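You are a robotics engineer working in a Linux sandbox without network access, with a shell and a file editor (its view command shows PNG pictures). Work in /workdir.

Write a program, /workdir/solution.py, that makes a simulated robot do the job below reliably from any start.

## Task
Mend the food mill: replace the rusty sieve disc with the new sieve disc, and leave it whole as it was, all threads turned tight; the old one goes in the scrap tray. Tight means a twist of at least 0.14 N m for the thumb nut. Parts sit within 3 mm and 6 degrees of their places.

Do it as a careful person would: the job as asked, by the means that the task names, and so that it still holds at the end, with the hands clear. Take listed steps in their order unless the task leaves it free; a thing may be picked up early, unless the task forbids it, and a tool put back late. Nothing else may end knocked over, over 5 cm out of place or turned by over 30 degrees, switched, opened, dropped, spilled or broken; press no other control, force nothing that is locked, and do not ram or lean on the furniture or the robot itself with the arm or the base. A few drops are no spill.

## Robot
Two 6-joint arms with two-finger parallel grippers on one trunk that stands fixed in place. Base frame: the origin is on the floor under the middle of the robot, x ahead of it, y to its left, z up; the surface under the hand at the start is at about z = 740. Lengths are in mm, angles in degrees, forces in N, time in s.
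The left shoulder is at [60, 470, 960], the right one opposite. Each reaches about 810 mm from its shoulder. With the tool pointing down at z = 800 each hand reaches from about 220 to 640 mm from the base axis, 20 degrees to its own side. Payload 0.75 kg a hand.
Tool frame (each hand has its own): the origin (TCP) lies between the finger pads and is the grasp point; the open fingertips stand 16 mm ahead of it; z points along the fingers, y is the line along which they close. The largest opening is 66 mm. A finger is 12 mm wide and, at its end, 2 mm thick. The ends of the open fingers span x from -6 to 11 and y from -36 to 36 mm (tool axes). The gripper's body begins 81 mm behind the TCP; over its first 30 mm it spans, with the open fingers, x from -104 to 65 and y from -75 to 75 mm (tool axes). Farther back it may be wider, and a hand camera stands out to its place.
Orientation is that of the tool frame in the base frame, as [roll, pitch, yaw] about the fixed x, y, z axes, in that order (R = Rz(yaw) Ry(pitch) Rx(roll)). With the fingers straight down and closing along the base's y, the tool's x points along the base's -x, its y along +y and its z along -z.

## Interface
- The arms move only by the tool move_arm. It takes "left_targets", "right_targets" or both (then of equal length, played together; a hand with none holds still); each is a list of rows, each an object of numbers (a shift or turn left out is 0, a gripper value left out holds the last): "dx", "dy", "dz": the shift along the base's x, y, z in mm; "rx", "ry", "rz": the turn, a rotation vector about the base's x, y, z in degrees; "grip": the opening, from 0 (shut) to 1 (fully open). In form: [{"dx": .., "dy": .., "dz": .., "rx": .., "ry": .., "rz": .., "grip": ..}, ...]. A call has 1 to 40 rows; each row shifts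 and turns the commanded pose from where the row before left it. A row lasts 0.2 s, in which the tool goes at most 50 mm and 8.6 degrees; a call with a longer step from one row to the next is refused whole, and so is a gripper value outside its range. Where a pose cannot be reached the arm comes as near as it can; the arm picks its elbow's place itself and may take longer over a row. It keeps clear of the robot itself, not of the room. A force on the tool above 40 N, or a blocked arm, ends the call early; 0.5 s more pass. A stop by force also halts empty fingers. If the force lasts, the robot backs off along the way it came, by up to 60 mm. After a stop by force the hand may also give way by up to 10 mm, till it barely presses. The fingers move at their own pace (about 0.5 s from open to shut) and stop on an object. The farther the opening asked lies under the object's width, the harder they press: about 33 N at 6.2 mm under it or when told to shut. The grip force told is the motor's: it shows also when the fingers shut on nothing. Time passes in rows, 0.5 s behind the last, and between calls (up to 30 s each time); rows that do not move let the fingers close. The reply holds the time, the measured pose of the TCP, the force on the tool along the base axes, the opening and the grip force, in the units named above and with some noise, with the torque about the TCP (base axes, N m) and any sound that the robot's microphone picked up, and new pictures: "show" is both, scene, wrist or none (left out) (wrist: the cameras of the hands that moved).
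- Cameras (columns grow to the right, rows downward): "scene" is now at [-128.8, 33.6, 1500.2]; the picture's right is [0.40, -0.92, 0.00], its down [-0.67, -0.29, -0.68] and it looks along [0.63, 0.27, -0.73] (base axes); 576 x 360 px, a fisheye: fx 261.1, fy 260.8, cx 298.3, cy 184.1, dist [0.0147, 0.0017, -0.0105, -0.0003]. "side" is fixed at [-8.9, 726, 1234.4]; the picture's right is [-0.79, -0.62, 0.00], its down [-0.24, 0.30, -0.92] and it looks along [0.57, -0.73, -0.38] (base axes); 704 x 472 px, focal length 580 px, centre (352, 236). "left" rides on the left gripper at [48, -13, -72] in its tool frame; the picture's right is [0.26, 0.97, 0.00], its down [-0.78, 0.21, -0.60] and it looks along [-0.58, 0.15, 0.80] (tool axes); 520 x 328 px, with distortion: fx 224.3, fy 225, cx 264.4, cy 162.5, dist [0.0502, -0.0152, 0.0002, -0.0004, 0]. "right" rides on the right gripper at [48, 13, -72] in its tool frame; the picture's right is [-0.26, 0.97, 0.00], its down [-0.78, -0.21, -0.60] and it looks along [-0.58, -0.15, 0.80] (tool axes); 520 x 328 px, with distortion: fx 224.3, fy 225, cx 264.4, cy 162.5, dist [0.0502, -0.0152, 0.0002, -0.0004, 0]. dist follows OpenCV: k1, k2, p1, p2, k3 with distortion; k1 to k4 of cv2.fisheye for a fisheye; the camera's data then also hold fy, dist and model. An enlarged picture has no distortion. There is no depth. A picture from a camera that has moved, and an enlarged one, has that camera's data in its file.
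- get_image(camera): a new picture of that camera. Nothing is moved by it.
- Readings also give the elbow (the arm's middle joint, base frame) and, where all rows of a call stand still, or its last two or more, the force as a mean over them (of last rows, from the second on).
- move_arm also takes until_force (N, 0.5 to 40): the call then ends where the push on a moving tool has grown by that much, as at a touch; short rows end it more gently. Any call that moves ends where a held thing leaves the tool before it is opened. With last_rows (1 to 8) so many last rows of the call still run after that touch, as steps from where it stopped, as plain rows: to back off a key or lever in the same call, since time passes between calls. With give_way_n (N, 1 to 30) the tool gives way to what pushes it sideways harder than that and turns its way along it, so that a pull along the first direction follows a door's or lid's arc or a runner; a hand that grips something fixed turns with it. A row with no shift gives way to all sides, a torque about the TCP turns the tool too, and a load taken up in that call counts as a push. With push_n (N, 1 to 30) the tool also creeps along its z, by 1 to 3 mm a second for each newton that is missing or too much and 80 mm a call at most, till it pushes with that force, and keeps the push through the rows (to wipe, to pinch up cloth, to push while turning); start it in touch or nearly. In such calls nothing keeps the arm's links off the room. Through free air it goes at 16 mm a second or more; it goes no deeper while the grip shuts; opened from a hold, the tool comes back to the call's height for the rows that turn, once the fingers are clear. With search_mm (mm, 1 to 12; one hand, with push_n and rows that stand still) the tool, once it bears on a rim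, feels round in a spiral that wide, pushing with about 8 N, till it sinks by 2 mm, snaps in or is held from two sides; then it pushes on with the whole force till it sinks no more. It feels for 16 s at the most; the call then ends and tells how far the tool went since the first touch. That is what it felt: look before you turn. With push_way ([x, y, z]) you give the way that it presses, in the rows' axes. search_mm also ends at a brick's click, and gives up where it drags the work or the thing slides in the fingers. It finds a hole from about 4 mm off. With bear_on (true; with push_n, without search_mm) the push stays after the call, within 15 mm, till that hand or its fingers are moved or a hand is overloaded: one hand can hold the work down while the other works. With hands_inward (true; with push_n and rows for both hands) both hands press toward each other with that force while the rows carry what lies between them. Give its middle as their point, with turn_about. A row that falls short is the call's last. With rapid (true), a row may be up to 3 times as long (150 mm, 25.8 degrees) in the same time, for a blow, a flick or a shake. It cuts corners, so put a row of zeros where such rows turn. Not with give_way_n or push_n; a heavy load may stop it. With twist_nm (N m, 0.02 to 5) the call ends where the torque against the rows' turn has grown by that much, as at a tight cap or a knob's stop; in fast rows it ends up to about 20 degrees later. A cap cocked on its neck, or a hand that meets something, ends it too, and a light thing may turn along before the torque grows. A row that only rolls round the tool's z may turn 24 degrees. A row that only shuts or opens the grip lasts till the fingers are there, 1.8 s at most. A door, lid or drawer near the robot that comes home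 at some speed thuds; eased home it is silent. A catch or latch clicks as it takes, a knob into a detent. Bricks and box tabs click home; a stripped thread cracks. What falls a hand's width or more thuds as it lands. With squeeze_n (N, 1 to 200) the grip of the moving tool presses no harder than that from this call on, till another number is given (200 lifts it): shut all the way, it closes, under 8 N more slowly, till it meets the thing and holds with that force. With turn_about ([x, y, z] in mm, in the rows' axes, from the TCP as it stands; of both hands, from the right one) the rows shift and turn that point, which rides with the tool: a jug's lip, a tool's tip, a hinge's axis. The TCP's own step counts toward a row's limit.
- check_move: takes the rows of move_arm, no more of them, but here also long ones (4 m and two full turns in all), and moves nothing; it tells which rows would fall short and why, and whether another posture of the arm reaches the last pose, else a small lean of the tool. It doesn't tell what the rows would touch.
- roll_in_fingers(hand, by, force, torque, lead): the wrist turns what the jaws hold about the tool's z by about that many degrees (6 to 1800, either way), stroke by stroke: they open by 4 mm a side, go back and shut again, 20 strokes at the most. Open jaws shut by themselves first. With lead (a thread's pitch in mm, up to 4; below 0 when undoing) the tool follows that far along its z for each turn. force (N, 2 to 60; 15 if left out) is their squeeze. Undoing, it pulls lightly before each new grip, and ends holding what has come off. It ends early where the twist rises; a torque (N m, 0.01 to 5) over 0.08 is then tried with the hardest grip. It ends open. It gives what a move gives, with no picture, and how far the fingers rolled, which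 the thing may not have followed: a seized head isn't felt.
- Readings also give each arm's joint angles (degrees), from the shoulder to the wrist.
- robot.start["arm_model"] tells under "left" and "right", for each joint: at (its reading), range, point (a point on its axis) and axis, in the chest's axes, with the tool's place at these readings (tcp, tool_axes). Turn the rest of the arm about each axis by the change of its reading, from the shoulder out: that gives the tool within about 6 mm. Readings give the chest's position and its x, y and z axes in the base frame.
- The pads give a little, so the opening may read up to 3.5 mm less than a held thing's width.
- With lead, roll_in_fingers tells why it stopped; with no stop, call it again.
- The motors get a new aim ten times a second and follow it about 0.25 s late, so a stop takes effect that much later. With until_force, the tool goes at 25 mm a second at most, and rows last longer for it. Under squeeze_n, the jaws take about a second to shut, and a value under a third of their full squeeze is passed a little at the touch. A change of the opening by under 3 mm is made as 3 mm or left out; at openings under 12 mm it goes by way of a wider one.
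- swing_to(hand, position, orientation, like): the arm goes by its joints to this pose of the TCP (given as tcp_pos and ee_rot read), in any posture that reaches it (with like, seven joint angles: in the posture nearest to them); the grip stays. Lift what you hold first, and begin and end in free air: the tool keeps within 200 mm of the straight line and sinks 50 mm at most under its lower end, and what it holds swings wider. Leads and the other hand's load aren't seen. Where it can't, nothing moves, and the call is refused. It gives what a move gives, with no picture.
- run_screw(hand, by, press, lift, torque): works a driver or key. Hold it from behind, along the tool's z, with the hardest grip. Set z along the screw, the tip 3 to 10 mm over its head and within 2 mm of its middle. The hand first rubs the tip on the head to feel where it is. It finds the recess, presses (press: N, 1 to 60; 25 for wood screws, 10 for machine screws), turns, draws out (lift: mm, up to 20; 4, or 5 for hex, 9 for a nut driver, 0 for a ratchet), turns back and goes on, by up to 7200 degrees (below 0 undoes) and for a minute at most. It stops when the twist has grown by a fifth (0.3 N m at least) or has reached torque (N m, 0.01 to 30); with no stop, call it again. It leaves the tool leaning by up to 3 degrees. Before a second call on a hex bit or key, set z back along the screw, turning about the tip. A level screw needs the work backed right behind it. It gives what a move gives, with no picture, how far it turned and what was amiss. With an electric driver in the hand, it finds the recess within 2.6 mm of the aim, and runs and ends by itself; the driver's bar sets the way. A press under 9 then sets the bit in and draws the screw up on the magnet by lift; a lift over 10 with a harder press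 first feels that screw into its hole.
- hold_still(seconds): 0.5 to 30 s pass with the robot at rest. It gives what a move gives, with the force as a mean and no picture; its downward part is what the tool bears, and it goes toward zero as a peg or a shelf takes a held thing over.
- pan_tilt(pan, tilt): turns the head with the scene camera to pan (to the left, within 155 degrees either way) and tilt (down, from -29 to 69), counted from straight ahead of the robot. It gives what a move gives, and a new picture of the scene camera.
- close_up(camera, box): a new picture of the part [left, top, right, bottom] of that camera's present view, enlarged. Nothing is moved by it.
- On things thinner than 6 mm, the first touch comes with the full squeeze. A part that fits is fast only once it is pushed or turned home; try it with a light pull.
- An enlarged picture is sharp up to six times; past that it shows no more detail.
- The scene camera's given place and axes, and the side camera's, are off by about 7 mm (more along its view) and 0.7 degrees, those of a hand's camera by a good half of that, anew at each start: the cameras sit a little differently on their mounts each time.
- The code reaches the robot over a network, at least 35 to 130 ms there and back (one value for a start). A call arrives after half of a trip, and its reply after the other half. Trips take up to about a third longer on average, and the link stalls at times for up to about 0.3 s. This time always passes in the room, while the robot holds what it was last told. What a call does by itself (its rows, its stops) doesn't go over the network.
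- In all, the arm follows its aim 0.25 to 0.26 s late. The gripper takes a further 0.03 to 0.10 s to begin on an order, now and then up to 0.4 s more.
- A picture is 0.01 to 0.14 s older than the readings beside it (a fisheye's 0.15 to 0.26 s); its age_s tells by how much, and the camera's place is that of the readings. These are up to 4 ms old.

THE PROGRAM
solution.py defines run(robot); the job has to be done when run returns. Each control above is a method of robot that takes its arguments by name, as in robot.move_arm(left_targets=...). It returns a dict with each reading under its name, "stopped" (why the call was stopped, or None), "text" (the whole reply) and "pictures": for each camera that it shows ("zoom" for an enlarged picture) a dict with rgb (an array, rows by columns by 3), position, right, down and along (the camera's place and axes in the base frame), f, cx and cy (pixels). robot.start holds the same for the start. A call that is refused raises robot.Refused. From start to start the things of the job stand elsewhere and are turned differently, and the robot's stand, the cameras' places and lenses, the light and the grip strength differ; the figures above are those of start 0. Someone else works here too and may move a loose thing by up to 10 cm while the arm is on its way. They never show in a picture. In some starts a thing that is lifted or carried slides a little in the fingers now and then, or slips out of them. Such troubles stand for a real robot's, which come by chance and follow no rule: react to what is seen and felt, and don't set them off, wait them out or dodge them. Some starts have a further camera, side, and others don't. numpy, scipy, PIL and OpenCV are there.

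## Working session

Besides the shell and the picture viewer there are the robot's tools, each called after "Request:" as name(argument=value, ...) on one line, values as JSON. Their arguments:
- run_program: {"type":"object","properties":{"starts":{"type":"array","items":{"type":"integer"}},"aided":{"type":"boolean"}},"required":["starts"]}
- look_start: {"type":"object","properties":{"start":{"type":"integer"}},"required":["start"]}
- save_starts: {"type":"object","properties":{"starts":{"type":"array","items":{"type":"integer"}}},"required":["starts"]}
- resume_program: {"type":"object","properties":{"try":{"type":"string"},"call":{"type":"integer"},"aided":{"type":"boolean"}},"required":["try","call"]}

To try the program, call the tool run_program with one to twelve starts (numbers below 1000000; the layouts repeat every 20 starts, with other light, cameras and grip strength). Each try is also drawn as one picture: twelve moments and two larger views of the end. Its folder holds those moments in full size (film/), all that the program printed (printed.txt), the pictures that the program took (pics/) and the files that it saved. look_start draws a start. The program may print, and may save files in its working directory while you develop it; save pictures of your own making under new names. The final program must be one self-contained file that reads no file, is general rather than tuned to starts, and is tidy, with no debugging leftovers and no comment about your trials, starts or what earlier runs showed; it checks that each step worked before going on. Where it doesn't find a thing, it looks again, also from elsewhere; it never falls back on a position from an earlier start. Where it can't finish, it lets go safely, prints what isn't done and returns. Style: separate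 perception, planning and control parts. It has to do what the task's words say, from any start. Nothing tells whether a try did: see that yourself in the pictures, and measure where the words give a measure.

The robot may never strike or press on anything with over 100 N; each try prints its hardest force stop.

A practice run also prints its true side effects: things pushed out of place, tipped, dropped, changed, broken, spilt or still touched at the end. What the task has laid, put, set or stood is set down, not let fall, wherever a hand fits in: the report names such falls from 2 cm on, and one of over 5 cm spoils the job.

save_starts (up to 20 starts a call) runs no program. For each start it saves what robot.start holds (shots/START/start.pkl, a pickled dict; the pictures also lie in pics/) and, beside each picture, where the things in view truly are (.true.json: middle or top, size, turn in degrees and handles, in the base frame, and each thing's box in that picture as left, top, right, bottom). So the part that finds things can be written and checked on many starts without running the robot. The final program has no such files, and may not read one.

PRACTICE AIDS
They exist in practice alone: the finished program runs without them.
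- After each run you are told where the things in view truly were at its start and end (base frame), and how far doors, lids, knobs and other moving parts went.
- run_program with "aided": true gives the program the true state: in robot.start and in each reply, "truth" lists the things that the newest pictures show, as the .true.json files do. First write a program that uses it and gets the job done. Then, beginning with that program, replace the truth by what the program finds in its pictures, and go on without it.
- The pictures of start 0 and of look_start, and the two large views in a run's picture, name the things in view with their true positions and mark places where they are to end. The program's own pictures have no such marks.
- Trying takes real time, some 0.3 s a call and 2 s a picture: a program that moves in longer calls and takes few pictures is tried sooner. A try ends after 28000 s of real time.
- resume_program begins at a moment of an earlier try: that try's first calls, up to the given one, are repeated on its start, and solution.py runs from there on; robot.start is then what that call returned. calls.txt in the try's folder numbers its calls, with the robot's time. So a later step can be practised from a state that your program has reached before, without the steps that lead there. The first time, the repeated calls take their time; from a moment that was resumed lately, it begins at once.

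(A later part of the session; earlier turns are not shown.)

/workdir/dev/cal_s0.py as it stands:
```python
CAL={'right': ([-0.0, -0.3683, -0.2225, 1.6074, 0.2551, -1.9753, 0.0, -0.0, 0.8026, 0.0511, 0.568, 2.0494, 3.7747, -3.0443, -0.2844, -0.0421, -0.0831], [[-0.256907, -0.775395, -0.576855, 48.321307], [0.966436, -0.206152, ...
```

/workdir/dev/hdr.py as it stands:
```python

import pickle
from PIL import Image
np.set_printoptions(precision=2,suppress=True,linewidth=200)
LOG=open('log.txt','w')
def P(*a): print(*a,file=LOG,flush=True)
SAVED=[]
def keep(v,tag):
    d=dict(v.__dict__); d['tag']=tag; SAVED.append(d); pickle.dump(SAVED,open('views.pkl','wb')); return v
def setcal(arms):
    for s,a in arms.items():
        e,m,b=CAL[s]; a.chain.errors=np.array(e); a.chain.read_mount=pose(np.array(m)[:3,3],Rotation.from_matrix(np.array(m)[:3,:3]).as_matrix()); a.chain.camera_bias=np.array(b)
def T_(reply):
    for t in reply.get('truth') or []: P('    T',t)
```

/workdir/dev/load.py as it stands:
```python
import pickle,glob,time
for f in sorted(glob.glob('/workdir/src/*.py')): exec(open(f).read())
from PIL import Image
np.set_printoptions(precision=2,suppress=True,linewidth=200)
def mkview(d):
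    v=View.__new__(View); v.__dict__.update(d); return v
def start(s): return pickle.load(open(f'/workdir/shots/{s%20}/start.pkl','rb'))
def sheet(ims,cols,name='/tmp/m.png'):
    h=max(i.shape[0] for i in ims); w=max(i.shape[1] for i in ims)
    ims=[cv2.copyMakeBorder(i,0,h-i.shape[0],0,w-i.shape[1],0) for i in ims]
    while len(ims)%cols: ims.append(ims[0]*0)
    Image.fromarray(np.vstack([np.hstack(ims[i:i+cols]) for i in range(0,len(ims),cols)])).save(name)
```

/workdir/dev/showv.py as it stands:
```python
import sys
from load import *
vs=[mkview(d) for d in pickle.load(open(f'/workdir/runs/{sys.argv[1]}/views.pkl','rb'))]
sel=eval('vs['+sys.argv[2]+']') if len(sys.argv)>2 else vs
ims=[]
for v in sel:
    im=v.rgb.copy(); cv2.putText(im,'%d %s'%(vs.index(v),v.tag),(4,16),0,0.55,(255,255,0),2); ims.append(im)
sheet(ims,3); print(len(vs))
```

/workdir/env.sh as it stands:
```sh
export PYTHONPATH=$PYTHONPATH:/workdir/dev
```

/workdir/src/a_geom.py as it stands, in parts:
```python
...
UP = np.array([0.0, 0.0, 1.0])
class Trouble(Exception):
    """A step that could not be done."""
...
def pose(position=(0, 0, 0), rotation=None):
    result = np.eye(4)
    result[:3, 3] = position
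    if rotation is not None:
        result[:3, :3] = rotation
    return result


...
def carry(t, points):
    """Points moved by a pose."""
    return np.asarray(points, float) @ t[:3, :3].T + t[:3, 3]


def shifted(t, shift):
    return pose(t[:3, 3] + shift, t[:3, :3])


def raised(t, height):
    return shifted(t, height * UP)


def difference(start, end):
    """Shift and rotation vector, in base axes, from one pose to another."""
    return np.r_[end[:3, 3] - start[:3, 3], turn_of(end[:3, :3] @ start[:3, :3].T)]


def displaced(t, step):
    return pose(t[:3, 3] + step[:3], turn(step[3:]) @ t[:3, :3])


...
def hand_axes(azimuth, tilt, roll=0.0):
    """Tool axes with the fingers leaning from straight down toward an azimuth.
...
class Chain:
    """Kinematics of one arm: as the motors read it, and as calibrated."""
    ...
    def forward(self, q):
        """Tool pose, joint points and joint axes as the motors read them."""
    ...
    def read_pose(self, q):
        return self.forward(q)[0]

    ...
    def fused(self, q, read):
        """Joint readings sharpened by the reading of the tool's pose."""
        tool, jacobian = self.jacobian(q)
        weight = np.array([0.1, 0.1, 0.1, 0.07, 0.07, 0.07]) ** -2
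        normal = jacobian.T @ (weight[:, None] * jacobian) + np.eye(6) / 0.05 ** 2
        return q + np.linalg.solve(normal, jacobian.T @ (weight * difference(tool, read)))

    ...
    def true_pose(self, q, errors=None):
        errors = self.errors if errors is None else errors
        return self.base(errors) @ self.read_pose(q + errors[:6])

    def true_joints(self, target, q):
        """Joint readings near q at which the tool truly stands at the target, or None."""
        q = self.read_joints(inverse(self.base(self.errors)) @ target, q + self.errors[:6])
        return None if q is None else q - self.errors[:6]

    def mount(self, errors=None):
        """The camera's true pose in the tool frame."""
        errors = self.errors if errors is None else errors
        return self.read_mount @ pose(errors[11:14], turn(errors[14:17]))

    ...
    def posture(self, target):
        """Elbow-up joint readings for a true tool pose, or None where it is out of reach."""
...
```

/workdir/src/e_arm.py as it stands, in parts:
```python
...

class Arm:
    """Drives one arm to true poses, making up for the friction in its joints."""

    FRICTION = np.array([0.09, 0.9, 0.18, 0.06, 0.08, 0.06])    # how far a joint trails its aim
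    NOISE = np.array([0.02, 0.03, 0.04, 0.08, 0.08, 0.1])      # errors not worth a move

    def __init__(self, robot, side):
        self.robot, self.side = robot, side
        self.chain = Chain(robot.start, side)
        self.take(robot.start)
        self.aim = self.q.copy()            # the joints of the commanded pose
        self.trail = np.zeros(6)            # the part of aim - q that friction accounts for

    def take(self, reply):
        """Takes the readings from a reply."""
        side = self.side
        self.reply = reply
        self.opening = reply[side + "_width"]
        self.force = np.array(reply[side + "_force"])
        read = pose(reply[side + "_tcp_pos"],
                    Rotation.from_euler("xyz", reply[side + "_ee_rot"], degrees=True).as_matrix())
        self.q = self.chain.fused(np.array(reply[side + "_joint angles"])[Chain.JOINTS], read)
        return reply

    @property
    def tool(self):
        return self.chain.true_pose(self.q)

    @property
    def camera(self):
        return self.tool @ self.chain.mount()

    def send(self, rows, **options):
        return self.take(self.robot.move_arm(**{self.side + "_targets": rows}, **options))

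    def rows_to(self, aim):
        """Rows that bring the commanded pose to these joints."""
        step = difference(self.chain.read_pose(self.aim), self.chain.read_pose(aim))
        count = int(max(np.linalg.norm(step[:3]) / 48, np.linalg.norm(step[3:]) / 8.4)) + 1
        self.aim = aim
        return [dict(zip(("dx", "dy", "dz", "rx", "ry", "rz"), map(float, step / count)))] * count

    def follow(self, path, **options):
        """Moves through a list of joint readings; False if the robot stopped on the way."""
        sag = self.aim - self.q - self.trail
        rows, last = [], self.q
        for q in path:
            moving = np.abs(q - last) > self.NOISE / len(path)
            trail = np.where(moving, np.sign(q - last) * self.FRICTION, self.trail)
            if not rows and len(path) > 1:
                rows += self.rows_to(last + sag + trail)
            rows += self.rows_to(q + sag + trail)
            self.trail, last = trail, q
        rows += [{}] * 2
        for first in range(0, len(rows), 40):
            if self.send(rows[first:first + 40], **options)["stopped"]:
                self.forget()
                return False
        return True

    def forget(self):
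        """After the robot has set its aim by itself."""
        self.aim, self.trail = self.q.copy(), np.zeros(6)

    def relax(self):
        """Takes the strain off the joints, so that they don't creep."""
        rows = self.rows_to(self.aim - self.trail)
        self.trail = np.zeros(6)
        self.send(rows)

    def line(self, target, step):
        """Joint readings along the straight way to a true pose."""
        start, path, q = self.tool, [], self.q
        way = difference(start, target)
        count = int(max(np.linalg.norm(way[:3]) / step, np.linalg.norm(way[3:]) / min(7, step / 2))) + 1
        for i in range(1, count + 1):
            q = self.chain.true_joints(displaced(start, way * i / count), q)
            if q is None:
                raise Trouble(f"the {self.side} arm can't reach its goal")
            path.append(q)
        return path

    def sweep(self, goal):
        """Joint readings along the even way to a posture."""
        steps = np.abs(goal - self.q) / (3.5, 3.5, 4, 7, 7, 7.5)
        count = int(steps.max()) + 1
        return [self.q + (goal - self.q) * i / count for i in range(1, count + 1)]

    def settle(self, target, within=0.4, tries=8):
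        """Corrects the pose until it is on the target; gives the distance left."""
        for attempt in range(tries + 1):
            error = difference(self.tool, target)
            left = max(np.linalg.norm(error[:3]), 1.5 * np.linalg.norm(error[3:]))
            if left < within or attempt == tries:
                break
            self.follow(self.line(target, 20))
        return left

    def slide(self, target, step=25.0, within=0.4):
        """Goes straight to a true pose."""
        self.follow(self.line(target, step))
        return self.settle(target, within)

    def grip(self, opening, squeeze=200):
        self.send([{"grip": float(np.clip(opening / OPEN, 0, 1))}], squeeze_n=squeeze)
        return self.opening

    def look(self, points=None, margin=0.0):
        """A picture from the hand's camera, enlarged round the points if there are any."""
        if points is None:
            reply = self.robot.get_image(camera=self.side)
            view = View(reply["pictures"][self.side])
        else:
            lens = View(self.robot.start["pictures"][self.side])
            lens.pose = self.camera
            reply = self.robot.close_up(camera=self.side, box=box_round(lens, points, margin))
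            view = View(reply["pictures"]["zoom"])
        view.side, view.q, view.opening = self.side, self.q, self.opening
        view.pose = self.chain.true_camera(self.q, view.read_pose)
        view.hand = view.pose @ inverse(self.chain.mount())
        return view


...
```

```bash
cd /workdir && python - <<'EOF'
s=open('src/e_arm.py').read()
a=s.index('class Arm:'); b=s.index('    def grip(')
new='''class Arm:
    """Drives one arm to true poses, making up for the sag and friction of its joints."""

    SAG = np.array([0, 1.45, 0.5, 2.5, 2.5, 0])                 # for a lever of 500 mm
    FRICTION = np.array([0.14, 0.2, 0.37, 0.1, 0.22, 0.18])     # how far a joint trails its aim
    LOADED_FRICTION = np.array([0, 1.0, 0, 0, 0, 0])            # more for a lever of 500 mm
    NOISE = np.array([0.02, 0.03, 0.04, 0.08, 0.08, 0.1])       # errors not worth a move

    def __init__(self, robot, side):
        self.robot, self.side = robot, side
        self.chain = Chain(robot.start, side)
        self.take(robot.start)
        self.aim = self.q.copy()            # the joints of the commanded pose
        self.trim = np.zeros(6)             # the sag that the model leaves unexplained
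        self.focus = np.zeros(3)            # the point, in the tool frame, that has to be exact

    def take(self, reply):
        """Takes the readings from a reply."""
        side = self.side
        self.reply = reply
        self.opening = reply[side + "_width"]
        self.force = np.array(reply[side + "_force"])
        self.torque = np.array(reply[side + "_wrist_torque"])
        read = pose(reply[side + "_tcp_pos"],
                    Rotation.from_euler("xyz", reply[side + "_ee_rot"], degrees=True).as_matrix())
        self.q = self.chain.fused(np.array(reply[side + "_joint angles"])[Chain.JOINTS], read)
        return reply

    @property
    def tool(self):
        return self.chain.true_pose(self.q)

    @property
    def camera(self):
        return self.tool @ self.chain.mount()

    def swing(self, q):
        """Lets the robot go to a posture, which makes its commanded pose known."""
        read = self.chain.read_pose(q)
        angles = Rotation.from_matrix(read[:3, :3]).as_euler("xyz", degrees=True)
        self.take(self.robot.swing_to(hand=self.side, position=read[:3, 3].tolist(),
                                      orientation=angles.tolist(), like=np.insert(q, 2, 0).tolist()))
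        self.aim = q.copy()

    def send(self, rows, **options):
        """Plays rows; False if the robot stopped them and set its aim where it stood."""
        for first in range(0, len(rows), 40):
            self.take(self.robot.move_arm(**{self.side + "_targets": rows[first:first + 40]}, **options))
            if self.reply["stopped"]:
                self.aim = self.q.copy()
                return False
        return True

    def rows_to(self, aim):
        """Rows that bring the commanded pose to these joints."""
        step = difference(self.chain.read_pose(self.aim), self.chain.read_pose(aim))
        count = int(max(np.linalg.norm(step[:3]) / 48, np.linalg.norm(step[3:]) / 8.4)) + 1
        self.aim = aim
        return [dict(zip(("dx", "dy", "dz", "rx", "ry", "rz"), map(float, step / count)))] * count

    def aim_for(self, q, way=0.0):
        """The aim that brings the joints to q from the given ways, or rests them there."""
        tool, points, axes = self.chain.forward(q)
        lever = -np.cross(axes, carry(tool, (0, 0, -120)) - points)[:, 2] / 500
        return q - self.SAG * lever - self.trim + way * (self.FRICTION + self.LOADED_FRICTION * np.abs(lever))

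    def follow(self, path, free=True, **options):
        """Moves through a list of joint readings; False if the robot stopped on the way."""
        rows, last, start = [], self.q, self.q
        for q in path:
            way = np.clip((q - last) * len(path) / self.NOISE, -1, 1).astype(int)
            if not rows and len(path) > 1:
                rows += self.rows_to(self.aim_for(last, way))
            rows += self.rows_to(self.aim_for(q, way))
            last = q
        rows += [{}] * 3 + self.rows_to(self.aim_for(last))
        if not self.send(rows, **options):
            return False
        if free:
            self.trim += 0.25 * np.abs(way) * np.clip(self.q - last, -0.8, 0.8)
        return True

    def line(self, target, step):
        """Joint readings along the straight way to a true pose."""
        start, path, q = self.tool, [], self.q
        way = difference(start, target)
        count = int(max(np.linalg.norm(way[:3]) / step, np.linalg.norm(way[3:]) / min(7, step / 2))) + 1
        for i in range(1, count + 1):
            q = self.chain.true_joints(displaced(start, way * i / count), q)
            if q is None:
                raise Trouble(f"the {self.side} arm can't reach its goal")
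            path.append(q)
        return path

    def sweep(self, goal):
        """Joint readings along the even way to a posture."""
        steps = np.abs(goal - self.q) / (3.5, 3.5, 4, 7, 7, 7.5)
        count = int(steps.max()) + 1
        return [self.q + (goal - self.q) * i / count for i in range(1, count + 1)]

    def error(self, target):
        """Shift of the focus and turn of the tool that are left to a true pose."""
        focus = pose(self.focus)
        return difference(self.tool @ focus, target @ focus)

    def correction(self, target, weights):
        """Joint readings for a pose nearby, using as few joints as will do."""
        tool, jacobian = self.chain.jacobian(self.q)
        jacobian[:3] += np.radians(np.cross(jacobian[3:].T, tool[:3, :3] @ self.focus)).T
        reluctance = np.diag([0.3, 2.0, 0.3, 0.2, 0.2, 0.1])
        terms = np.vstack([weights[:, None] * jacobian, reluctance])
        wanted = np.r_[weights * self.error(target), np.zeros(6)]
        step = np.linalg.lstsq(terms, wanted, rcond=None)[0]
        if abs(step[1]) < 0.15:
            terms[:, 1] = 0
            step = np.linalg.lstsq(terms, wanted, rcond=None)[0]
        return self.q + step

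    def settle(self, target, across=0.4, height=1.0, angle=0.6, tries=8):
        """Corrects the pose until it is on the target; gives the error in parts of what is allowed."""
        weights = 0.4 / np.array([across, across, height, angle, angle, angle])
        for attempt in range(tries + 1):
            error = self.error(target)
            left = max(np.linalg.norm(error[:2]) / across, abs(error[2]) / height, np.linalg.norm(error[3:]) / angle)
            if left < 1 or attempt == tries:
                break
            self.follow([self.correction(target, weights)])
        return left

    def slide(self, target, step=25.0, **within):
        """Goes straight to a true pose."""
        self.follow(self.line(target, step))
        return self.settle(target, **within)

'''
open('src/e_arm.py','w').write(s[:a]+new+s[b:])
EOF
cat > dev/exp6.py <<'EOF'
def run(robot):
    arms={s:Arm(robot,s) for s in('right','left')}; setcal(arms)
    L,R=arms['left'],arms['right']
    for a,sg in ((L,1),(R,-1)): a.swing(a.chain.posture(pose((300,sg*430,1050),hand_axes(0,0))))
    rng=np.random.default_rng(0)
    for T0 in (pose((464,-79,950),hand_axes(40,0)),pose((380,-300,800),hand_axes(30,22))):
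      R.follow(R.sweep(R.chain.posture(raised(T0,1000-T0[2,3]))))
      for k in range(10):
        T=T0 if k==0 else shifted(T,rng.normal(size=3)*(1 if k<3 else 5) if k<6 else np.array([0,0,40*(-1)**k]))
        R.follow(R.line(T,8)); P(k,R.error(T),R.trim)
        w=np.array([1,1,.4,.67,.67,.67])
        for i in range(8):
            e=R.error(T)
            if np.linalg.norm(e[:2])<.4 and abs(e[2])<1 and np.linalg.norm(e[3:])<.6: break
            q0=R.q.copy(); q=R.correction(T,w); R.follow([q]); P('     ',R.error(T),q-q0,R.q-q0)
        R.take(robot.hold_still(seconds=5)); P('   hold',R.error(T))
EOF
cat src/a_geom.py src/b_view.py src/e_arm.py dev/hdr.py dev/cal_s0.py dev/exp6.py > solution.py
```

```text
(no output)
```

Request:
run_program(starts=[0], aided=true)

```text
start 0: the program crashed; ended at 3 s after 2 calls; force stops 0; side effects: none; picture: runs/011_start0/film.png
truly, at the start (base frame, mm): food mill bowl middle [439.0, -46.0, 821.0], turned -48.0 degrees; sieve disc middle [534.0, -342.0, 753.0], turned 177.0 degrees; mill paddle middle [475.0, -92.0, 821.0], turned -48.0 degrees; mill bridge middle [467.0, -83.0, 843.0], turned -48.0 degrees; mill crank middle [468.0, -112.0, 883.0], turned -88.0 degrees; thumb nut middle [467.0, -83.0, 894.0], turned -48.0 degrees; rusty sieve disc middle [467.0, -83.0, 786.0], turned -48.0 degrees; scrap tray top [525.0, 295.0, 744.0], turned -90.0 degrees
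truly, at the end (base frame, mm): food mill bowl middle [439.0, -46.0, 821.0], turned -48.0 degrees; sieve disc middle [534.0, -342.0, 753.0], turned 177.0 degrees; mill paddle middle [475.0, -92.0, 821.0], turned -48.0 degrees; mill bridge middle [467.0, -83.0, 843.0], turned -48.0 degrees; mill crank middle [468.0, -112.0, 883.0], turned -88.0 degrees; thumb nut middle [467.0, -83.0, 894.0], turned -48.0 degrees; rusty sieve disc middle [467.0, -83.0, 786.0], turned -48.0 degrees; scrap tray top [525.0, 295.0, 744.0], turned -90.0 degrees; scrap tray middle [525.0, 295.0, 752.0], turned -90.0 degrees
Traceback (most recent call last):
  File "solution.py", line 626, in run
    R.follow(R.sweep(R.chain.posture(raised(T0,1000-T0[2,3]))))
             ~~~~~~~^^^^^^^^^^^^^^^^^^^^^^^^^^^^^^^^^^^^^^^^^^
  File "solution.py", line 533, in sweep
    steps = np.abs(goal - self.q) / (3.5, 3.5, 4, 7, 7, 7.5)
                   ~~~~~^~~~~~~~
TypeError: unsupported operand type(s) for -: 'NoneType' and 'float'
```

```bash
cd /workdir && cat runs/011_start0/log.txt
```

```text
(no output)
```

```bash
cd /workdir && sed -i 's/raised(T0,1000-T0\[2,3\])/raised(T0,950-T0[2,3])/; s/pose((464,-79,950),hand_axes(40,0))/pose((464,-79,940),hand_axes(40,0))/; s/40\*(-1)\*\*k/-30*(-1)**k*(-1 if T0[2,3]>900 else 1)*-1*(1 if T0[2,3]<900 else -1)*(1 if T0[2,3]<900 else 0.5)/' dev/exp6.py && python - <<'EOF'
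s=open('/workdir/dev/exp6.py').read()
import re
s=re.sub(r"else np.array\(\[0,0,.*\n","else np.array([0,0,(40 if T0[2,3]<900 else 12)*(-1)**k]))\n",s)
open('/workdir/dev/exp6.py','w').write(s)
EOF
cat src/a_geom.py src/b_view.py src/e_arm.py dev/hdr.py dev/cal_s0.py dev/exp6.py > solution.py; grep -n "shifted(T" dev/exp6.py
```

```text
9:        T=T0 if k==0 else shifted(T,rng.normal(size=3)*(1 if k<3 else 5) if k<6 else np.array([0,0,(40 if T0[2,3]<900 else 12)*(-1)**k]))
```

Request:
run_program(starts=[0], aided=true)

```text
start 0: the program ran to its end; ended at 269 s after 108 calls; force stops 0; side effects: none; picture: runs/012_start0/film.png
truly, at the start (base frame, mm): food mill bowl middle [439.0, -46.0, 821.0], turned -48.0 degrees; sieve disc middle [534.0, -342.0, 753.0], turned 177.0 degrees; mill paddle middle [475.0, -92.0, 821.0], turned -48.0 degrees; mill bridge middle [467.0, -83.0, 843.0], turned -48.0 degrees; mill crank middle [468.0, -112.0, 883.0], turned -88.0 degrees; thumb nut middle [467.0, -83.0, 894.0], turned -48.0 degrees; rusty sieve disc middle [467.0, -83.0, 786.0], turned -48.0 degrees; scrap tray top [525.0, 295.0, 744.0], turned -90.0 degrees
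truly, at the end (base frame, mm): food mill bowl middle [439.0, -46.0, 821.0], turned -48.0 degrees; sieve disc middle [534.0, -342.0, 753.0], turned 177.0 degrees; mill paddle middle [475.0, -92.0, 821.0], turned -48.0 degrees; mill bridge middle [467.0, -83.0, 843.0], turned -48.0 degrees; mill crank middle [468.0, -112.0, 883.0], turned -88.0 degrees; thumb nut middle [467.0, -83.0, 894.0], turned -48.0 degrees; rusty sieve disc middle [467.0, -83.0, 786.0], turned -48.0 degrees; scrap tray top [525.0, 295.0, 744.0], turned -90.0 degrees; scrap tray middle [525.0, 295.0, 752.0], turned -90.0 degrees
```

```bash
cd /workdir && cat runs/012_start0/log.txt
```

```text
0 [-0.07  0.46 -1.07  0.08 -0.    0.09] [ 0.03 -0.09  0.1  -0.02  0.01  0.02]
      [-0.05  0.38 -1.28  0.08 -0.01  0.09] [ 0.02  0.    0.2   0.06 -0.25 -0.06] [ 0.01  0.03 -0.1   0.    0.08  0.  ]
      [-0.15  0.28 -1.49  0.05  0.03  0.09] [ 0.01  0.    0.24  0.05 -0.28 -0.06] [ 0.   -0.01 -0.02 -0.   -0.02  0.  ]
      [-0.26  0.17 -1.38  0.02  0.06  0.09] [ 0.01  0.    0.28  0.06 -0.27 -0.06] [ 0.   -0.    0.02  0.   -0.06  0.  ]
      [ 0.05  0.35  0.73  0.1  -0.02  0.05] [ 0.01  0.    0.26  0.06 -0.21 -0.06] [ 0.01 -0.04  0.47  0.   -0.32 -0.03]
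   hold [ 0.03  0.2  -0.27  0.08  0.04  0.04]
1 [-0.07 -0.02 -2.05  0.02  0.1   0.08] [ 0.03 -0.09 -0.15 -0.04  0.18  0.02]
      [ 0.03  0.12 -1.05  0.05  0.03  0.09] [-0.02  0.    0.38  0.08 -0.32 -0.08] [-0.01  0.    0.19  0.02 -0.11 -0.  ]
      [ 0.58  0.8   3.13  0.29 -0.17  0.06] [-0.01  0.    0.19  0.05 -0.2  -0.08] [-0.   -0.05  0.89 -0.03 -0.54 -0.03]
      [ 0.08  0.82  0.04  0.15 -0.07  0.12] [-0.01  0.   -0.59  0.07  0.25 -0.07] [-0.04 -0.   -0.59  0.02  0.43  0.01]
      [ 0.06  0.71 -0.07  0.13 -0.04  0.11] [ 0.03  0.   -0.01  0.06 -0.17 -0.07] [ 0.01 -0.01 -0.01 -0.   -0.02  0.  ]
      [-0.06  0.15  3.43  0.01 -0.05  0.11] [ 0.03  0.    0.01  0.06 -0.16 -0.08] [-0.   -0.02  0.71  0.1  -0.77  0.01]
      [ 0.83 -0.24  3.36  0.11 -0.04 -0.1 ] [ 0.03  0.   -0.64 -0.03  0.56 -0.11] [ 0.12 -0.05  0.09 -0.09  0.03 -0.09]
      [-0.35  1.29  2.68  0.15 -0.07 -0.1 ] [-0.09  0.   -0.63  0.04  0.45 -0.01] [-0.2  -0.   -0.13  0.    0.18 -0.2 ]
      [-0.24  1.03  1.65  0.08 -0.02 -0.12] [ 0.1   0.   -0.5   0.06  0.27  0.19] [ 0.03 -0.05 -0.1   0.    0.07  0.01]
   hold [-0.17  1.1   1.78  0.08 -0.01 -0.12]
2 [ 0.11  0.62  1.62  0.04 -0.1  -0.11] [-0.01 -0.12  0.51 -0.04 -0.26 -0.06]
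      [ 0.17  0.51 -0.89 -0.02 -0.04 -0.12] [ 0.05  0.   -0.3  -0.04  0.13  0.15] [ 0.01 -0.04 -0.41  0.    0.36 -0.  ]
      [-0.26  0.09 -0.7  -0.13  0.08 -0.12] [ 0.04  0.    0.17 -0.04 -0.28  0.16] [ 0.    0.01  0.02 -0.01 -0.19  0.  ]
   hold [-0.47 -0.21 -2.1  -0.26  0.17 -0.12]
3 [ 0.02 -0.87  0.39 -0.06  0.02  0.09] [-0.02 -0.07  0.38 -0.04 -0.17 -0.14]
      [ 0.15  0.25  2.51  0.14 -0.2   0.17] [-0.05  0.   -0.07 -0.03  0.22 -0.15] [-0.08 -0.06  0.51  0.01 -0.17  0.01]
      [-0.13 -0.07 -0.9  -0.02 -0.04  0.17] [ 0.02  0.   -0.47 -0.04  0.31 -0.16] [ 0.01  0.03 -0.72 -0.01  0.46 -0.  ]
   hold [-0.41 -0.16 -1.82 -0.13  0.04  0.18]
4 [-0.37  0.06 -1.72 -0.25  0.07  0.  ] [-0.05 -0.12  0.47 -0.04 -0.24 -0.06]
      [ 0.36 -0.02 -3.83 -0.18  0.02 -0.08] [ 0.07  0.    0.32 -0.11 -0.22  0.06] [ 0.06  0.   -0.41 -0.01  0.49 -0.02]
      [-0.2  -0.65 -5.01 -0.32  0.25 -0.09] [ 0.01  0.    0.72 -0.1  -0.69  0.09] [ 0.03  0.01 -0.24 -0.07 -0.03  0.01]
      [ 0.23 -0.34 -3.04 -0.18  0.1  -0.09] [-0.02  0.    0.94 -0.04 -0.64  0.09] [ 0.    0.01  0.36  0.01 -0.16  0.  ]
      [-0.21 -0.42 -0.81 -0.23  0.16 -0.07] [-0.02  0.    0.57 -0.05 -0.48  0.08] [-0.02 -0.02  0.46 -0.01 -0.52 -0.  ]
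      [-0.13 -0.34 -1.22 -0.21  0.14 -0.07] [ 0.    0.    0.15 -0.05 -0.01  0.07] [-0.    0.   -0.09 -0.    0.11 -0.  ]
      [-0.27 -0.29 -0.82 -0.21  0.14 -0.07] [ 0.    0.    0.23 -0.05 -0.11  0.07] [-0.01  0.01  0.05 -0.   -0.07 -0.  ]
   hold [-0.23 -0.44 -1.23 -0.23  0.17 -0.07]
5 [ 0.04  0.41  5.49  0.15 -0.21  0.07] [-0.06 -0.07 -0.02 -0.01  0.07 -0.05]
      [-0.13  0.11  0.08  0.08 -0.13  0.06] [ 0.04  0.   -1.02 -0.04  0.95 -0.05] [ 0.02 -0.03 -0.99 -0.01  0.91 -0.  ]
   hold [-0.01  0.41  0.3   0.12 -0.18  0.07]
6 [ 0.29  0.02  0.59  0.09 -0.13  0.01] [-0.06 -0.07 -0.04 -0.01  0.09 -0.05]
   hold [ 0.07 -0.36 -0.7   0.03  0.02 -0.01]
7 [ 0.48  0.76  5.59  0.18 -0.25  0.07] [-0.07 -0.05  0.16 -0.01 -0.08 -0.05]
      [ 0.6   0.71  3.    0.18 -0.25  0.06] [ 0.04  0.   -1.04 -0.04  0.82 -0.05] [ 0.01 -0.03 -0.44  0.    0.47 -0.  ]
      [-0.05  0.1  -1.01  0.02 -0.07  0.05] [ 0.02  0.   -0.56 -0.05  0.3  -0.04] [ 0.    0.   -0.77 -0.01  0.52 -0.  ]
      [ 0.    0.23  1.3   0.03 -0.09  0.06] [ 0.02  0.    0.19 -0.03 -0.2  -0.02] [-0.01 -0.01  0.46  0.   -0.42  0.  ]
      [-0.28 -0.12 -1.8  -0.05 -0.    0.05] [ 0.03  0.   -0.24 -0.03  0.2  -0.03] [ 0.01  0.01 -0.61 -0.    0.48 -0.  ]
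      [ 0.2  -0.58  0.4  -0.06  0.03 -0.03] [ 0.02  0.    0.33 -0.03 -0.25 -0.02] [ 0.07 -0.04  0.5  -0.01 -0.49 -0.  ]
      [-0.21  0.14 -1.3  -0.05  0.    0.06] [-0.05  0.   -0.07 -0.03  0.15 -0.03] [-0.08 -0.04 -0.26  0.01  0.33  0.  ]
      [ 0.48  0.23  1.78  0.05 -0.12  0.04] [ 0.03  0.    0.24 -0.03 -0.23 -0.02] [ 0.04  0.    0.59  0.02 -0.43  0.02]
      [-0.11 -0.04 -1.71 -0.05 -0.    0.05] [-0.    0.   -0.33 -0.05  0.19 -0.05] [-0.02  0.01 -0.69 -0.01  0.52 -0.01]
   hold [ 0.17  0.13 -1.3  -0.05 -0.05  0.05]
8 [ 0.8  -0.75 -4.44 -0.14  0.04 -0.04] [-0.07 -0.07  0.06 -0.01  0.07 -0.05]
      [ 0.54 -0.74 -3.24 -0.15  0.06 -0.03] [-0.09  0.    0.83 -0.07 -0.77 -0.03] [-0.02  0.02  0.19 -0.01 -0.23 -0.  ]
      [ 0.68 -0.37  1.89 -0.06 -0.03 -0.01] [-0.07  0.    0.6  -0.06 -0.52 -0.03] [-0.02 -0.05  1.07  0.   -0.89  0.  ]
      [-0.08 -0.2  -0.02 -0.21  0.02 -0.02] [-0.05  0.   -0.35 -0.07  0.27 -0.05] [-0.09 -0.   -0.36  0.06  0.22 -0.1 ]
   hold [ 0.14  0.02  0.38 -0.18 -0.01 -0.02]
9 [ 1.52  0.03  3.78  0.1  -0.17  0.05] [-0.03 -0.1   0.21  0.01 -0.06 -0.05]
      [-0.    0.05 -0.1  -0.11  0.06  0.05] [-0.09  0.   -0.7  -0.06  0.41 -0.15] [-0.1  -0.02 -0.7  -0.02  0.41 -0.11]
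   hold [ 0.14  0.29  0.31 -0.07  0.03  0.06]
0 [ 0.07  0.09 -0.01 -0.22  0.01  0.32] [ 0.03 -0.09  0.23  0.05 -0.13  0.09]
   hold [-0.39 -0.43 -0.3  -0.19  0.09  0.17]
1 [-0.18  0.23  0.19  0.08  0.01  0.25] [ 0.04 -0.08  0.22 -0.15 -0.13  0.09]
   hold [-0.92 -0.42 -0.29 -0.05  0.29  0.24]
2 [ 0.52 -0.42  0.46 -0.24 -0.24  0.29] [ 0.04 -0.06  0.23  0.05 -0.12 -0.08]
      [-0.8  -0.42 -0.13 -0.1  -0.    0.19] [-0.07  0.   -0.04 -0.25  0.01 -0.21] [ 0.    0.   -0.16 -1.    0.    0.8 ]
      [ 2.06  0.2   1.26  0.14 -0.41 -0.11] [ 0.    0.    0.1  -0.05  0.04 -0.16] [ 0.1  -0.    0.28  0.2   0.2  -0.4 ]
      [-0.3  -0.25 -0.15 -0.19 -0.01  0.12] [-0.11  0.   -0.18 -0.07 -0.17  0.04] [-0.15 -0.07 -0.15  0.52 -0.28 -0.39]
   hold [-0.2  -0.14 -0.14 -0.21  0.05  0.13]
3 [-0.17  0.03 -0.08 -0.08 -0.01 -0.06] [ 0.03 -0.06  0.25  0.03 -0.15 -0.13]
   hold [-0.38 -0.11 -0.47 -0.05 -0.06 -0.11]
4 [-1.25 -0.19 -0.51 -0.08  0.18  0.3 ] [ 0.03 -0.05  0.22 -0.13 -0.18  0.07]
      [ 0.85  1.39  0.72  0.24 -0.26  0.48] [ 0.05  0.    0.11  0.07  0.12 -0.3 ] [ 0.   -0.    0.19 -0.94  0.33  1.07]
      [-1.65 -1.45 -0.99  0.06  0.36 -0.08] [ 0.12  0.   -0.1   0.22 -0.19 -0.51] [ 0.22  0.01 -0.33  0.21 -0.31 -0.59]
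      [ 0.29  0.72  0.16  0.39 -0.06  0.4 ] [-0.11  0.    0.22  0.21  0.13 -0.15] [-0.02 -0.04  0.23 -1.56  0.3   1.92]
      [ 0.36 -0.11  0.04  0.47  0.03 -0.02] [ 0.04  0.    0.01  0.44 -0.2  -0.63] [ 0.11  0.01 -0.05  0.09  0.   -0.42]
   hold [-0.   -0.53 -0.35  0.42  0.11 -0.04]
5 [-0.54 -0.24  0.38  0.04  0.03 -0.1 ] [ 0.08 -0.02  0.15 -0.42 -0.07  0.48]
      [-0.24 -0.3   0.39  0.14 -0.01 -0.15] [-0.01  0.    0.01  0.03  0.13  0.08] [ 0.07 -0.01 -0.01 -0.5   0.1   0.49]
   hold [-0.86 -0.52 -0.08  0.1   0.07 -0.14]
6 [-0.12 -0.21 -0.12 -0.01  0.06 -0.16] [ 0.08 -0.02  0.15 -0.39 -0.08  0.4 ]
   hold [-0.3  -0.29 -0.56 -0.04  0.13 -0.16]
7 [-0.44  0.26 -1.95 -0.24  0.06 -0.01] [ 0.03 -0.11  0.16 -0.19 -0.03  0.2 ]
      [ 0.97 -1.   -1.17 -0.21  0.16  0.05] [ 0.1   0.17  0.11 -0.2  -0.3   0.22] [ 0.41  0.05  0.23 -1.11 -0.4   1.49]
      [ 0.5  -0.66 -1.38 -0.16  0.19 -0.04] [-0.19  0.   -0.01 -0.11 -0.07 -0.16] [-0.08 -0.01 -0.06  0.01  0.07 -0.19]
      [ 0.81  0.58 -1.06  0.05 -0.06  0.42] [-0.12  0.    0.05 -0.07 -0.13 -0.02] [-0.03  0.   -0.04 -1.42  0.32  1.78]
      [-0.81 -0.05 -1.6  -0.07  0.46  0.28] [ 0.03  0.    0.06  0.12 -0.4  -0.47] [ 0.01  0.03 -0.01 -0.09 -0.54 -0.09]
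      [ 1.6   0.18 -0.77  0.05  0.04 -0.14] [ 0.03  0.    0.08  0.17  0.09 -0.33] [ 0.01 -0.05  0.19  1.09  0.32 -1.41]
      [-1.82  0.42 -1.09 -0.29  0.5   0.14] [-0.08  0.15 -0.18  0.03 -0.15  0.04] [-0.33  0.21 -0.23  0.99 -0.53 -1.  ]
      [ 0.19 -0.2  -0.64 -0.05  0.13  0.11] [ 0.17  0.    0.04 -0.07  0.37  0.09] [ 0.31 -0.04  0.02 -1.18  0.43  1.42]
   hold [-0.54 -0.44 -1.05 -0.07  0.16  0.07]
8 [-0.9  -0.07  2.04  0.08  0.02  0.08] [ 0.12 -0.01  0.13 -0.28 -0.09  0.37]
      [ 0.35 -0.62  1.45 -0.04 -0.38  0.13] [ 0.02 -0.21 -0.14  0.12  0.68 -0.13] [ 0.04 -0.14 -0.07  0.62  0.53 -0.39]
      [ 0.07  0.87  1.48  0.12 -0.47  0.16] [-0.09 -0.   -0.17 -0.18  0.33 -0.1 ] [-0.22 -0.02 -0.03 -0.1   0.2  -0.1 ]
      [-0.02 -0.16  0.79  0.25 -0.48 -0.37] [ 0.13  0.   -0.14 -0.08  0.14 -0.  ] [ 0.11 -0.02 -0.21  0.09  0.31 -0.51]
      [ 0.53  0.57  1.41  0.34 -0.52  0.11] [-0.    0.    0.05 -0.1  -0.11  0.42] [ 0.08 -0.    0.16 -0.77 -0.11  1.22]
      [-0.79 -0.29  0.43  0.35 -0.22  0.23] [ 0.02  0.   -0.1   0.15 -0.05 -0.19] [ 0.16 -0.01 -0.18 -0.72 -0.1   0.88]
      [-0.25 -0.12  0.74  0.42 -0.27  0.27] [-0.05  0.    0.08  0.38  0.04 -0.53] [ 0.05 -0.01  0.08 -0.22  0.    0.28]
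   hold [-0.9  -0.68  0.13  0.42 -0.2   0.21]
9 [ 0.13  0.55  0.1   0.11 -0.09 -0.07] [ 0.1   0.01  0.18 -0.69 -0.08  0.9 ]
      [ 0.44 -0.83 -0.    0.23 -0.02 -0.26] [ 0.07  0.    0.01  0.05 -0.13  0.1 ] [ 0.31  0.02 -0.07 -0.97  0.02  1.02]
      [-0.64  0.49 -0.08  0.22  0.21  0.28] [-0.16  0.    0.05  0.17 -0.12 -0.  ] [-0.13 -0.    0.08 -1.15 -0.31  1.46]
      [-0.25 -0.57 -0.34  0.23  0.25  0.24] [ 0.08  0.   -0.    0.34  0.11 -0.4 ] [ 0.23 -0.04 -0.01 -0.57  0.01  0.73]
      [-0.56 -0.3  -0.57  0.22  0.27  0.17] [-0.1   0.    0.04  0.38  0.07 -0.55] [-0.1  -0.03 -0.02  0.38  0.03 -0.52]
      [1.03 0.37 0.5  0.23 0.23 0.21] [-0.04  0.    0.07  0.35  0.03 -0.41] [ 0.03  0.    0.36  0.03 -0.33  0.03]
      [-1.05 -0.3  -0.91  0.28  0.11  0.19] [-0.06  0.   -0.24  0.34  0.25 -0.45] [-0.07  0.01 -0.58 -0.04  0.7  -0.04]
      [-1.48 -0.34 -0.9   0.11  0.48  0.26] [ 0.    0.    0.24  0.36 -0.23 -0.41] [-0.   -0.01  0.2   0.02 -0.6   0.02]
      [ 0.61 -0.61 -0.13 -0.19 -0.01  0.13] [ 0.02  0.    0.1   0.35  0.23 -0.44] [-0.11 -0.02  0.17  2.91  0.19 -2.89]
   hold [-0.28 -0.64 -0.61 -0.18  0.12  0.13]
```

```bash
cd /workdir && python - <<'EOF'
s=open('src/e_arm.py').read()
s=s.replace("self.trim += 0.25 * np.abs(way) * np.clip(self.q - last, -0.8, 0.8)","self.trim += self.LEARNING * np.abs(way) * np.clip(self.q - last, -0.8, 0.8)")
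s=s.replace("    NOISE = np","    LEARNING = np.array([0, 0.4, 0.1, 0, 0.05, 0])\n    NOISE = np")
s=s.replace("across=0.4, height=1.0, angle=0.6, tries=8","across=0.6, height=1.5, angle=0.7, tries=6")
s=s.replace("rows, last, start = [], self.q, self.q","rows, last = [], self.q")
open('src/e_arm.py','w').write(s)
EOF
cat > dev/exp7.py <<'EOF'
def truth(robot,names=('nut','crank','bowl')):
    for t in robot.get_image(camera='side').get('truth') or []:
        if any(n in t['name'] for n in names): P('    T',t['name'],t.get('centre'),t.get('yaw'),t.get('tilt'))
def roll(R,by,**opt):
    """turn j6 only"""
    n=int(abs(by)/8)+1; rows=[]; a=R.aim.copy()
    for i in range(1,n+1): rows+=R.rows_to(a+np.array([0,0,0,0,0,by*i/n]))
    return R.send(rows,**opt)
def run(robot):
    arms={s:Arm(robot,s) for s in('right','left')}; setcal(arms)
    L,R=arms['left'],arms['right']
    for a,sg in ((L,1),(R,-1)): a.swing(a.chain.posture(pose((300,sg*430,1050),hand_axes(0,0))))
    c=np.array([464.2,-78.7,0])
    T=pose(c+905*UP,hand_axes(40,0,140))
    R.follow(R.sweep(R.chain.posture(raised(T,45)))); P(R.q)
    R.grip(42)
    R.slide(raised(T,20),8); P(R.slide(T,8),R.error(T))
    for k in range(12):
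        R.grip(0,15); P(k,'grip',R.opening,R.error(T),R.force,R.torque)
        for i in range(4):
            roll(R,-70); P('    ',R.tool[:3,3],R.q[5]-R.aim[5],R.force,R.torque,R.opening, R.reply.get('sound'))
        z0=R.tool[2,3]
        R.follow(R.line(raised(R.tool,6),3),free=False); P('  pulled',R.tool[2,3]-z0,R.force,R.reply['stopped'])
        keep(R.look([c+895*UP],45),'stroke %d'%k); truth(robot)
        if R.tool[2,3]-z0>3.5: break
        R.follow([R.q],free=False)
        R.grip(42); roll(R,280)
        T=raised(T,.78); P('  back',R.error(T)); R.settle(T)
    R.follow(R.line(raised(R.tool,25),5)); R.take(robot.hold_still(seconds=2)); P(R.force); truth(robot)
    keep(R.look(),'held');keep(R.look([R.tool[:3,3]],35),'held')
EOF
cat src/a_geom.py src/b_view.py src/e_arm.py dev/hdr.py dev/cal_s0.py dev/exp7.py > solution.py
```

```text
(no output)
```

Request:
run_program(starts=[0], aided=true)

```text
start 0: the program ran to its end; ended at 138 s after 73 calls; force stops 0; side effects: none; picture: runs/013_start0/film.png
truly, at the start (base frame, mm): food mill bowl middle [439.0, -46.0, 821.0], turned -48.0 degrees; sieve disc middle [534.0, -342.0, 753.0], turned 177.0 degrees; mill paddle middle [475.0, -92.0, 821.0], turned -48.0 degrees; mill bridge middle [467.0, -83.0, 843.0], turned -48.0 degrees; mill crank middle [468.0, -112.0, 883.0], turned -88.0 degrees; thumb nut middle [467.0, -83.0, 894.0], turned -48.0 degrees; rusty sieve disc middle [467.0, -83.0, 786.0], turned -48.0 degrees; scrap tray top [525.0, 295.0, 744.0], turned -90.0 degrees
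truly, at the end (base frame, mm): food mill bowl middle [438.0, -79.0, 821.0], turned -26.0 degrees; sieve disc middle [534.0, -342.0, 753.0], turned 177.0 degrees; mill paddle middle [488.0, -108.0, 821.0], turned -26.0 degrees; mill bridge middle [478.0, -103.0, 843.0], turned -26.0 degrees; mill crank middle [489.0, -129.0, 883.0], turned -68.0 degrees; thumb nut middle [478.0, -103.0, 896.0], turned 22.0 degrees; rusty sieve disc middle [478.0, -103.0, 786.0], turned -26.0 degrees; scrap tray top [525.0, 295.0, 744.0], turned -90.0 degrees; leaflet middle [734.0, 58.0, 873.0], turned -93.0 degrees; scrap tray middle [525.0, 295.0, 752.0], turned -90.0 degrees
```

```bash
cd /workdir && . env.sh; cat runs/013_start0/log.txt; python dev/showv.py 013_start0
```

```text
[ 44.38  48.1   35.7   -2.1   96.09 146.1 ]
0.7058952611966561 [ 0.33  0.27  0.47  0.29 -0.33  0.05]
0 grip 28.8 [ 0.11  0.8   1.41  0.3  -0.31  0.08] [0.5 0.9 0. ] [-0.03 -0.04  0.03]
     [463.07 -78.32 904.2 ] 0.5257846292285393 [0.5 2.6 0.3] [-0.14  0.08 -0.05] 28.4 None
     [462.44 -78.14 904.81] 0.4173010791526508 [-7.9 -8.  -2.7] [ 0.07 -0.18 -0.05] 28.4 None
     [462.83 -78.1  904.43] 0.34275104025625325 [-0.9  0.9  0.4] [ 0.03 -0.01 -0.01] 28.4 None
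     [462.61 -78.71 904.6 ] 0.3136329645963656 [-4.4 -2.6  0.4] [-0.06 -0.02 -0.03] 28.4 None
  pulled 2.9162165829952755 [-1.2 -0.6 -6.6] None
    T food mill bowl [424.0, -67.0, 823.0] -18.0 2
    T mill crank [482.0, -108.0, 886.0] -55.0 2
    T thumb nut [465.0, -85.0, 897.0] -137.0 2
  back [ 2.34  1.41 -1.92  0.65 -0.55 -0.36]
1 grip 28.4 [-2.1   2.05  0.41  0.18  0.23  0.  ] [ 5.5  3.8 -0.5] [-0.07  0.1  -0.02]
     [466.37 -82.27 904.95] 0.13435857239456084 [ 1.5 -0.8  3.9] [-0.1   0.02 -0.06] 28.4 None
     [463.68 -79.83 906.61] 0.43268220208998187 [-8.2 -7.5 -2.7] [ 0.05 -0.18 -0.04] 28.6 None
     [465.61 -80.34 906.97] 0.24358441674007025 [-2.4 -2.2  0.9] [ 0.03 -0.08 -0.02] 28.4 None
     [468.76 -80.3  905.71] 0.4141750864056064 [10.9  7.9  4.6] [-0.06  0.09 -0.02] 28.4 None
  pulled 1.780189746717042 [9.9 6.9 1. ] None
    T food mill bowl [431.0, -69.0, 822.0] -18.0 1
    T mill crank [488.0, -111.0, 885.0] -56.0 3
    T thumb nut [472.0, -87.0, 897.0] 133.0 1
  back [-6.01  3.26 -2.92 -0.09  1.06  0.31]
2 grip 28.4 [-3.59  1.8  -1.28 -0.3   0.74  0.1 ] [-2.9 -3.8  0.3] [ 0.09 -0.3  -0.01]
     [468.05 -80.75 907.63] 0.3569303949740714 [-0.6 -2.9 -0.3] [ 0.14 -0.24 -0.03] 28.4 None
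     [466.71 -81.23 908.55] 0.4550942655476069 [-2.7 -3.2 -0.8] [ 0.07 -0.09 -0.02] 28.4 None
     [466.01 -80.74 908.95] 0.44719473106137286 [-2.3 -1.6 -0.1] [ 0.   -0.02 -0.07] 28.4 None
     [465.98 -80.31 908.75] 0.5505533791196626 [1.8 0.1 0.1] [-0.03 -0.04 -0.05] 28.4 None
  pulled 2.7120590408098906 [-3.  -2.6 -7.3] None
    T food mill bowl [429.0, -69.0, 824.0] -16.0 3
    T mill crank [486.0, -109.0, 889.0] -54.0 3
    T thumb nut [468.0, -86.0, 901.0] 44.0 3
  back [-0.38  2.21 -3.61  0.16  0.43 -0.34]
3 grip 0.0 [-0.51 -0.02 -4.33 -0.98  1.31 -0.24] [-1.8 -1.2 -0.6] [ 0.08 -0.12  0.01]
     [463.64 -79.05 910.19] 0.15705735539289378 [-1.1 -1.2 -0.9] [ 0.01 -0.02  0.  ] 0.0 None
     [464.2  -78.17 916.01] 0.2495540444835047 [-3.  -4.2 -0.8] [ 0.04 -0.09  0.  ] 0.0 None
     [462.42 -77.01 915.65] 0.0426933499171156 [-1.7 -0.1  1.2] [-0.02 -0.06  0.01] 0.0 None
     [463.34 -78.57 912.29] 0.4385716356014484 [-1.4 -1.6  0.7] [-0.03  0.03 -0.01] 0.0 None
  pulled 6.959739370517468 [4.9 3.9 0.9] None
    T food mill bowl [438.0, -79.0, 821.0] -26.0 0
    T mill crank [489.0, -129.0, 883.0] -68.0 3
    T thumb nut [478.0, -103.0, 896.0] 22.0 0
[2.  0.8 0.8]
    T food mill bowl [438.0, -79.0, 821.0] -26.0 0
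    T mill crank [489.0, -129.0, 883.0] -68.0 3
    T thumb nut [478.0, -103.0, 896.0] 22.0 0
6
```

View /tmp/m.png

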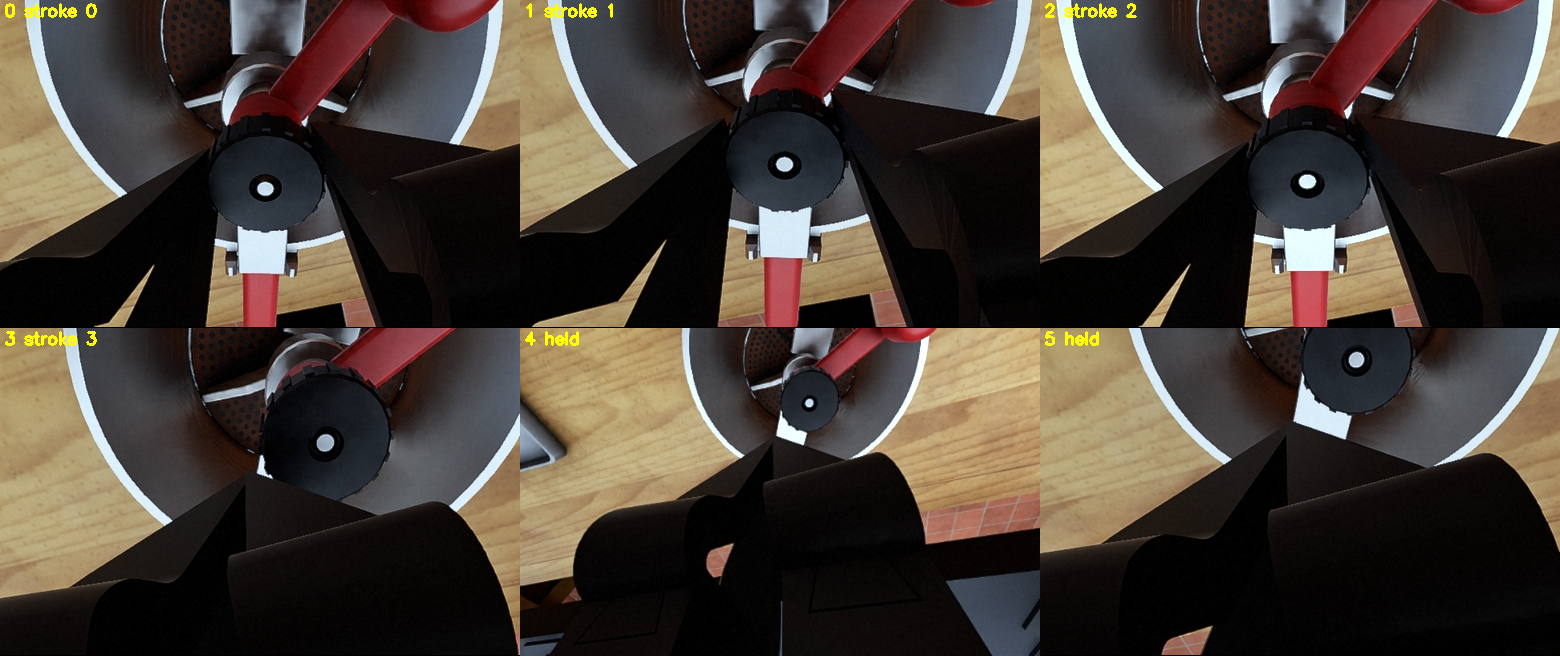

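```bash
cd /workdir && . env.sh && cat > dev/stiff.py <<'EOF'
from load import *
rows=[]
for s in (0,1,2):
  rec=pickle.load(open(f'runs/010_start{s}/o.pkl','rb'))
  for side in ('left','right'):
    ch=Chain(start(s),side)
    for x in rec:
        if x[0]!=side: continue
        t,J=ch.jacobian(x[4]); _,p,a=ch.forward(x[4])
        tau=np.degrees(J[:3].T@x[5])/1000+J[3:].T@x[6]
        lev=-np.cross(a,carry(t,(0,0,-120))-p)[:,2]/500
        rows.append((x[4]-x[3],tau,lev,np.sign(x[4]-x[2])*(abs(x[4]-x[2])>.5)))
lag,tau,lev,sg=[np.array([r[i] for r in rows]) for i in range(4)]
for j in range(6):
    A=np.c_[lag[:,j],lev[:,j],np.ones(len(lag))]
    c=np.linalg.lstsq(A,tau[:,j],rcond=None)[0]
    m=sg[:,j]!=0
    print(j,'Nm/deg, lever, const',c.round(3),'res %.3f'%np.std(tau[:,j]-A@c),'friction torque %.3f +- %.3f'%(np.mean(tau[m,j]*sg[m,j]),np.std(tau[m,j]*sg[m,j])), 'lag %.3f'%np.mean(lag[m,j]*sg[m,j]))
EOF
python dev/stiff.py
```

```text
0 Nm/deg, lever, const [ 0.4   0.   -0.03] res 0.239 friction torque -0.090 +- 0.232 lag -0.154
1 Nm/deg, lever, const [ 0.18  0.86 -0.64] res 0.494 friction torque -0.057 +- 0.522 lag -0.855
2 Nm/deg, lever, const [ 2.32  5.47 -4.  ] res 0.720 friction torque -1.207 +- 0.476 lag -0.392
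3 Nm/deg, lever, const [-0.05  0.78 -0.  ] res 0.106 friction torque 0.007 +- 0.102 lag -0.084
4 Nm/deg, lever, const [ 0.14  4.2  -0.13] res 0.762 friction torque 0.022 +- 0.788 lag -0.225
5 Nm/deg, lever, const [  0.02 298.89  -0.  ] res 0.023 friction torque -0.006 +- 0.021 lag -0.184
```

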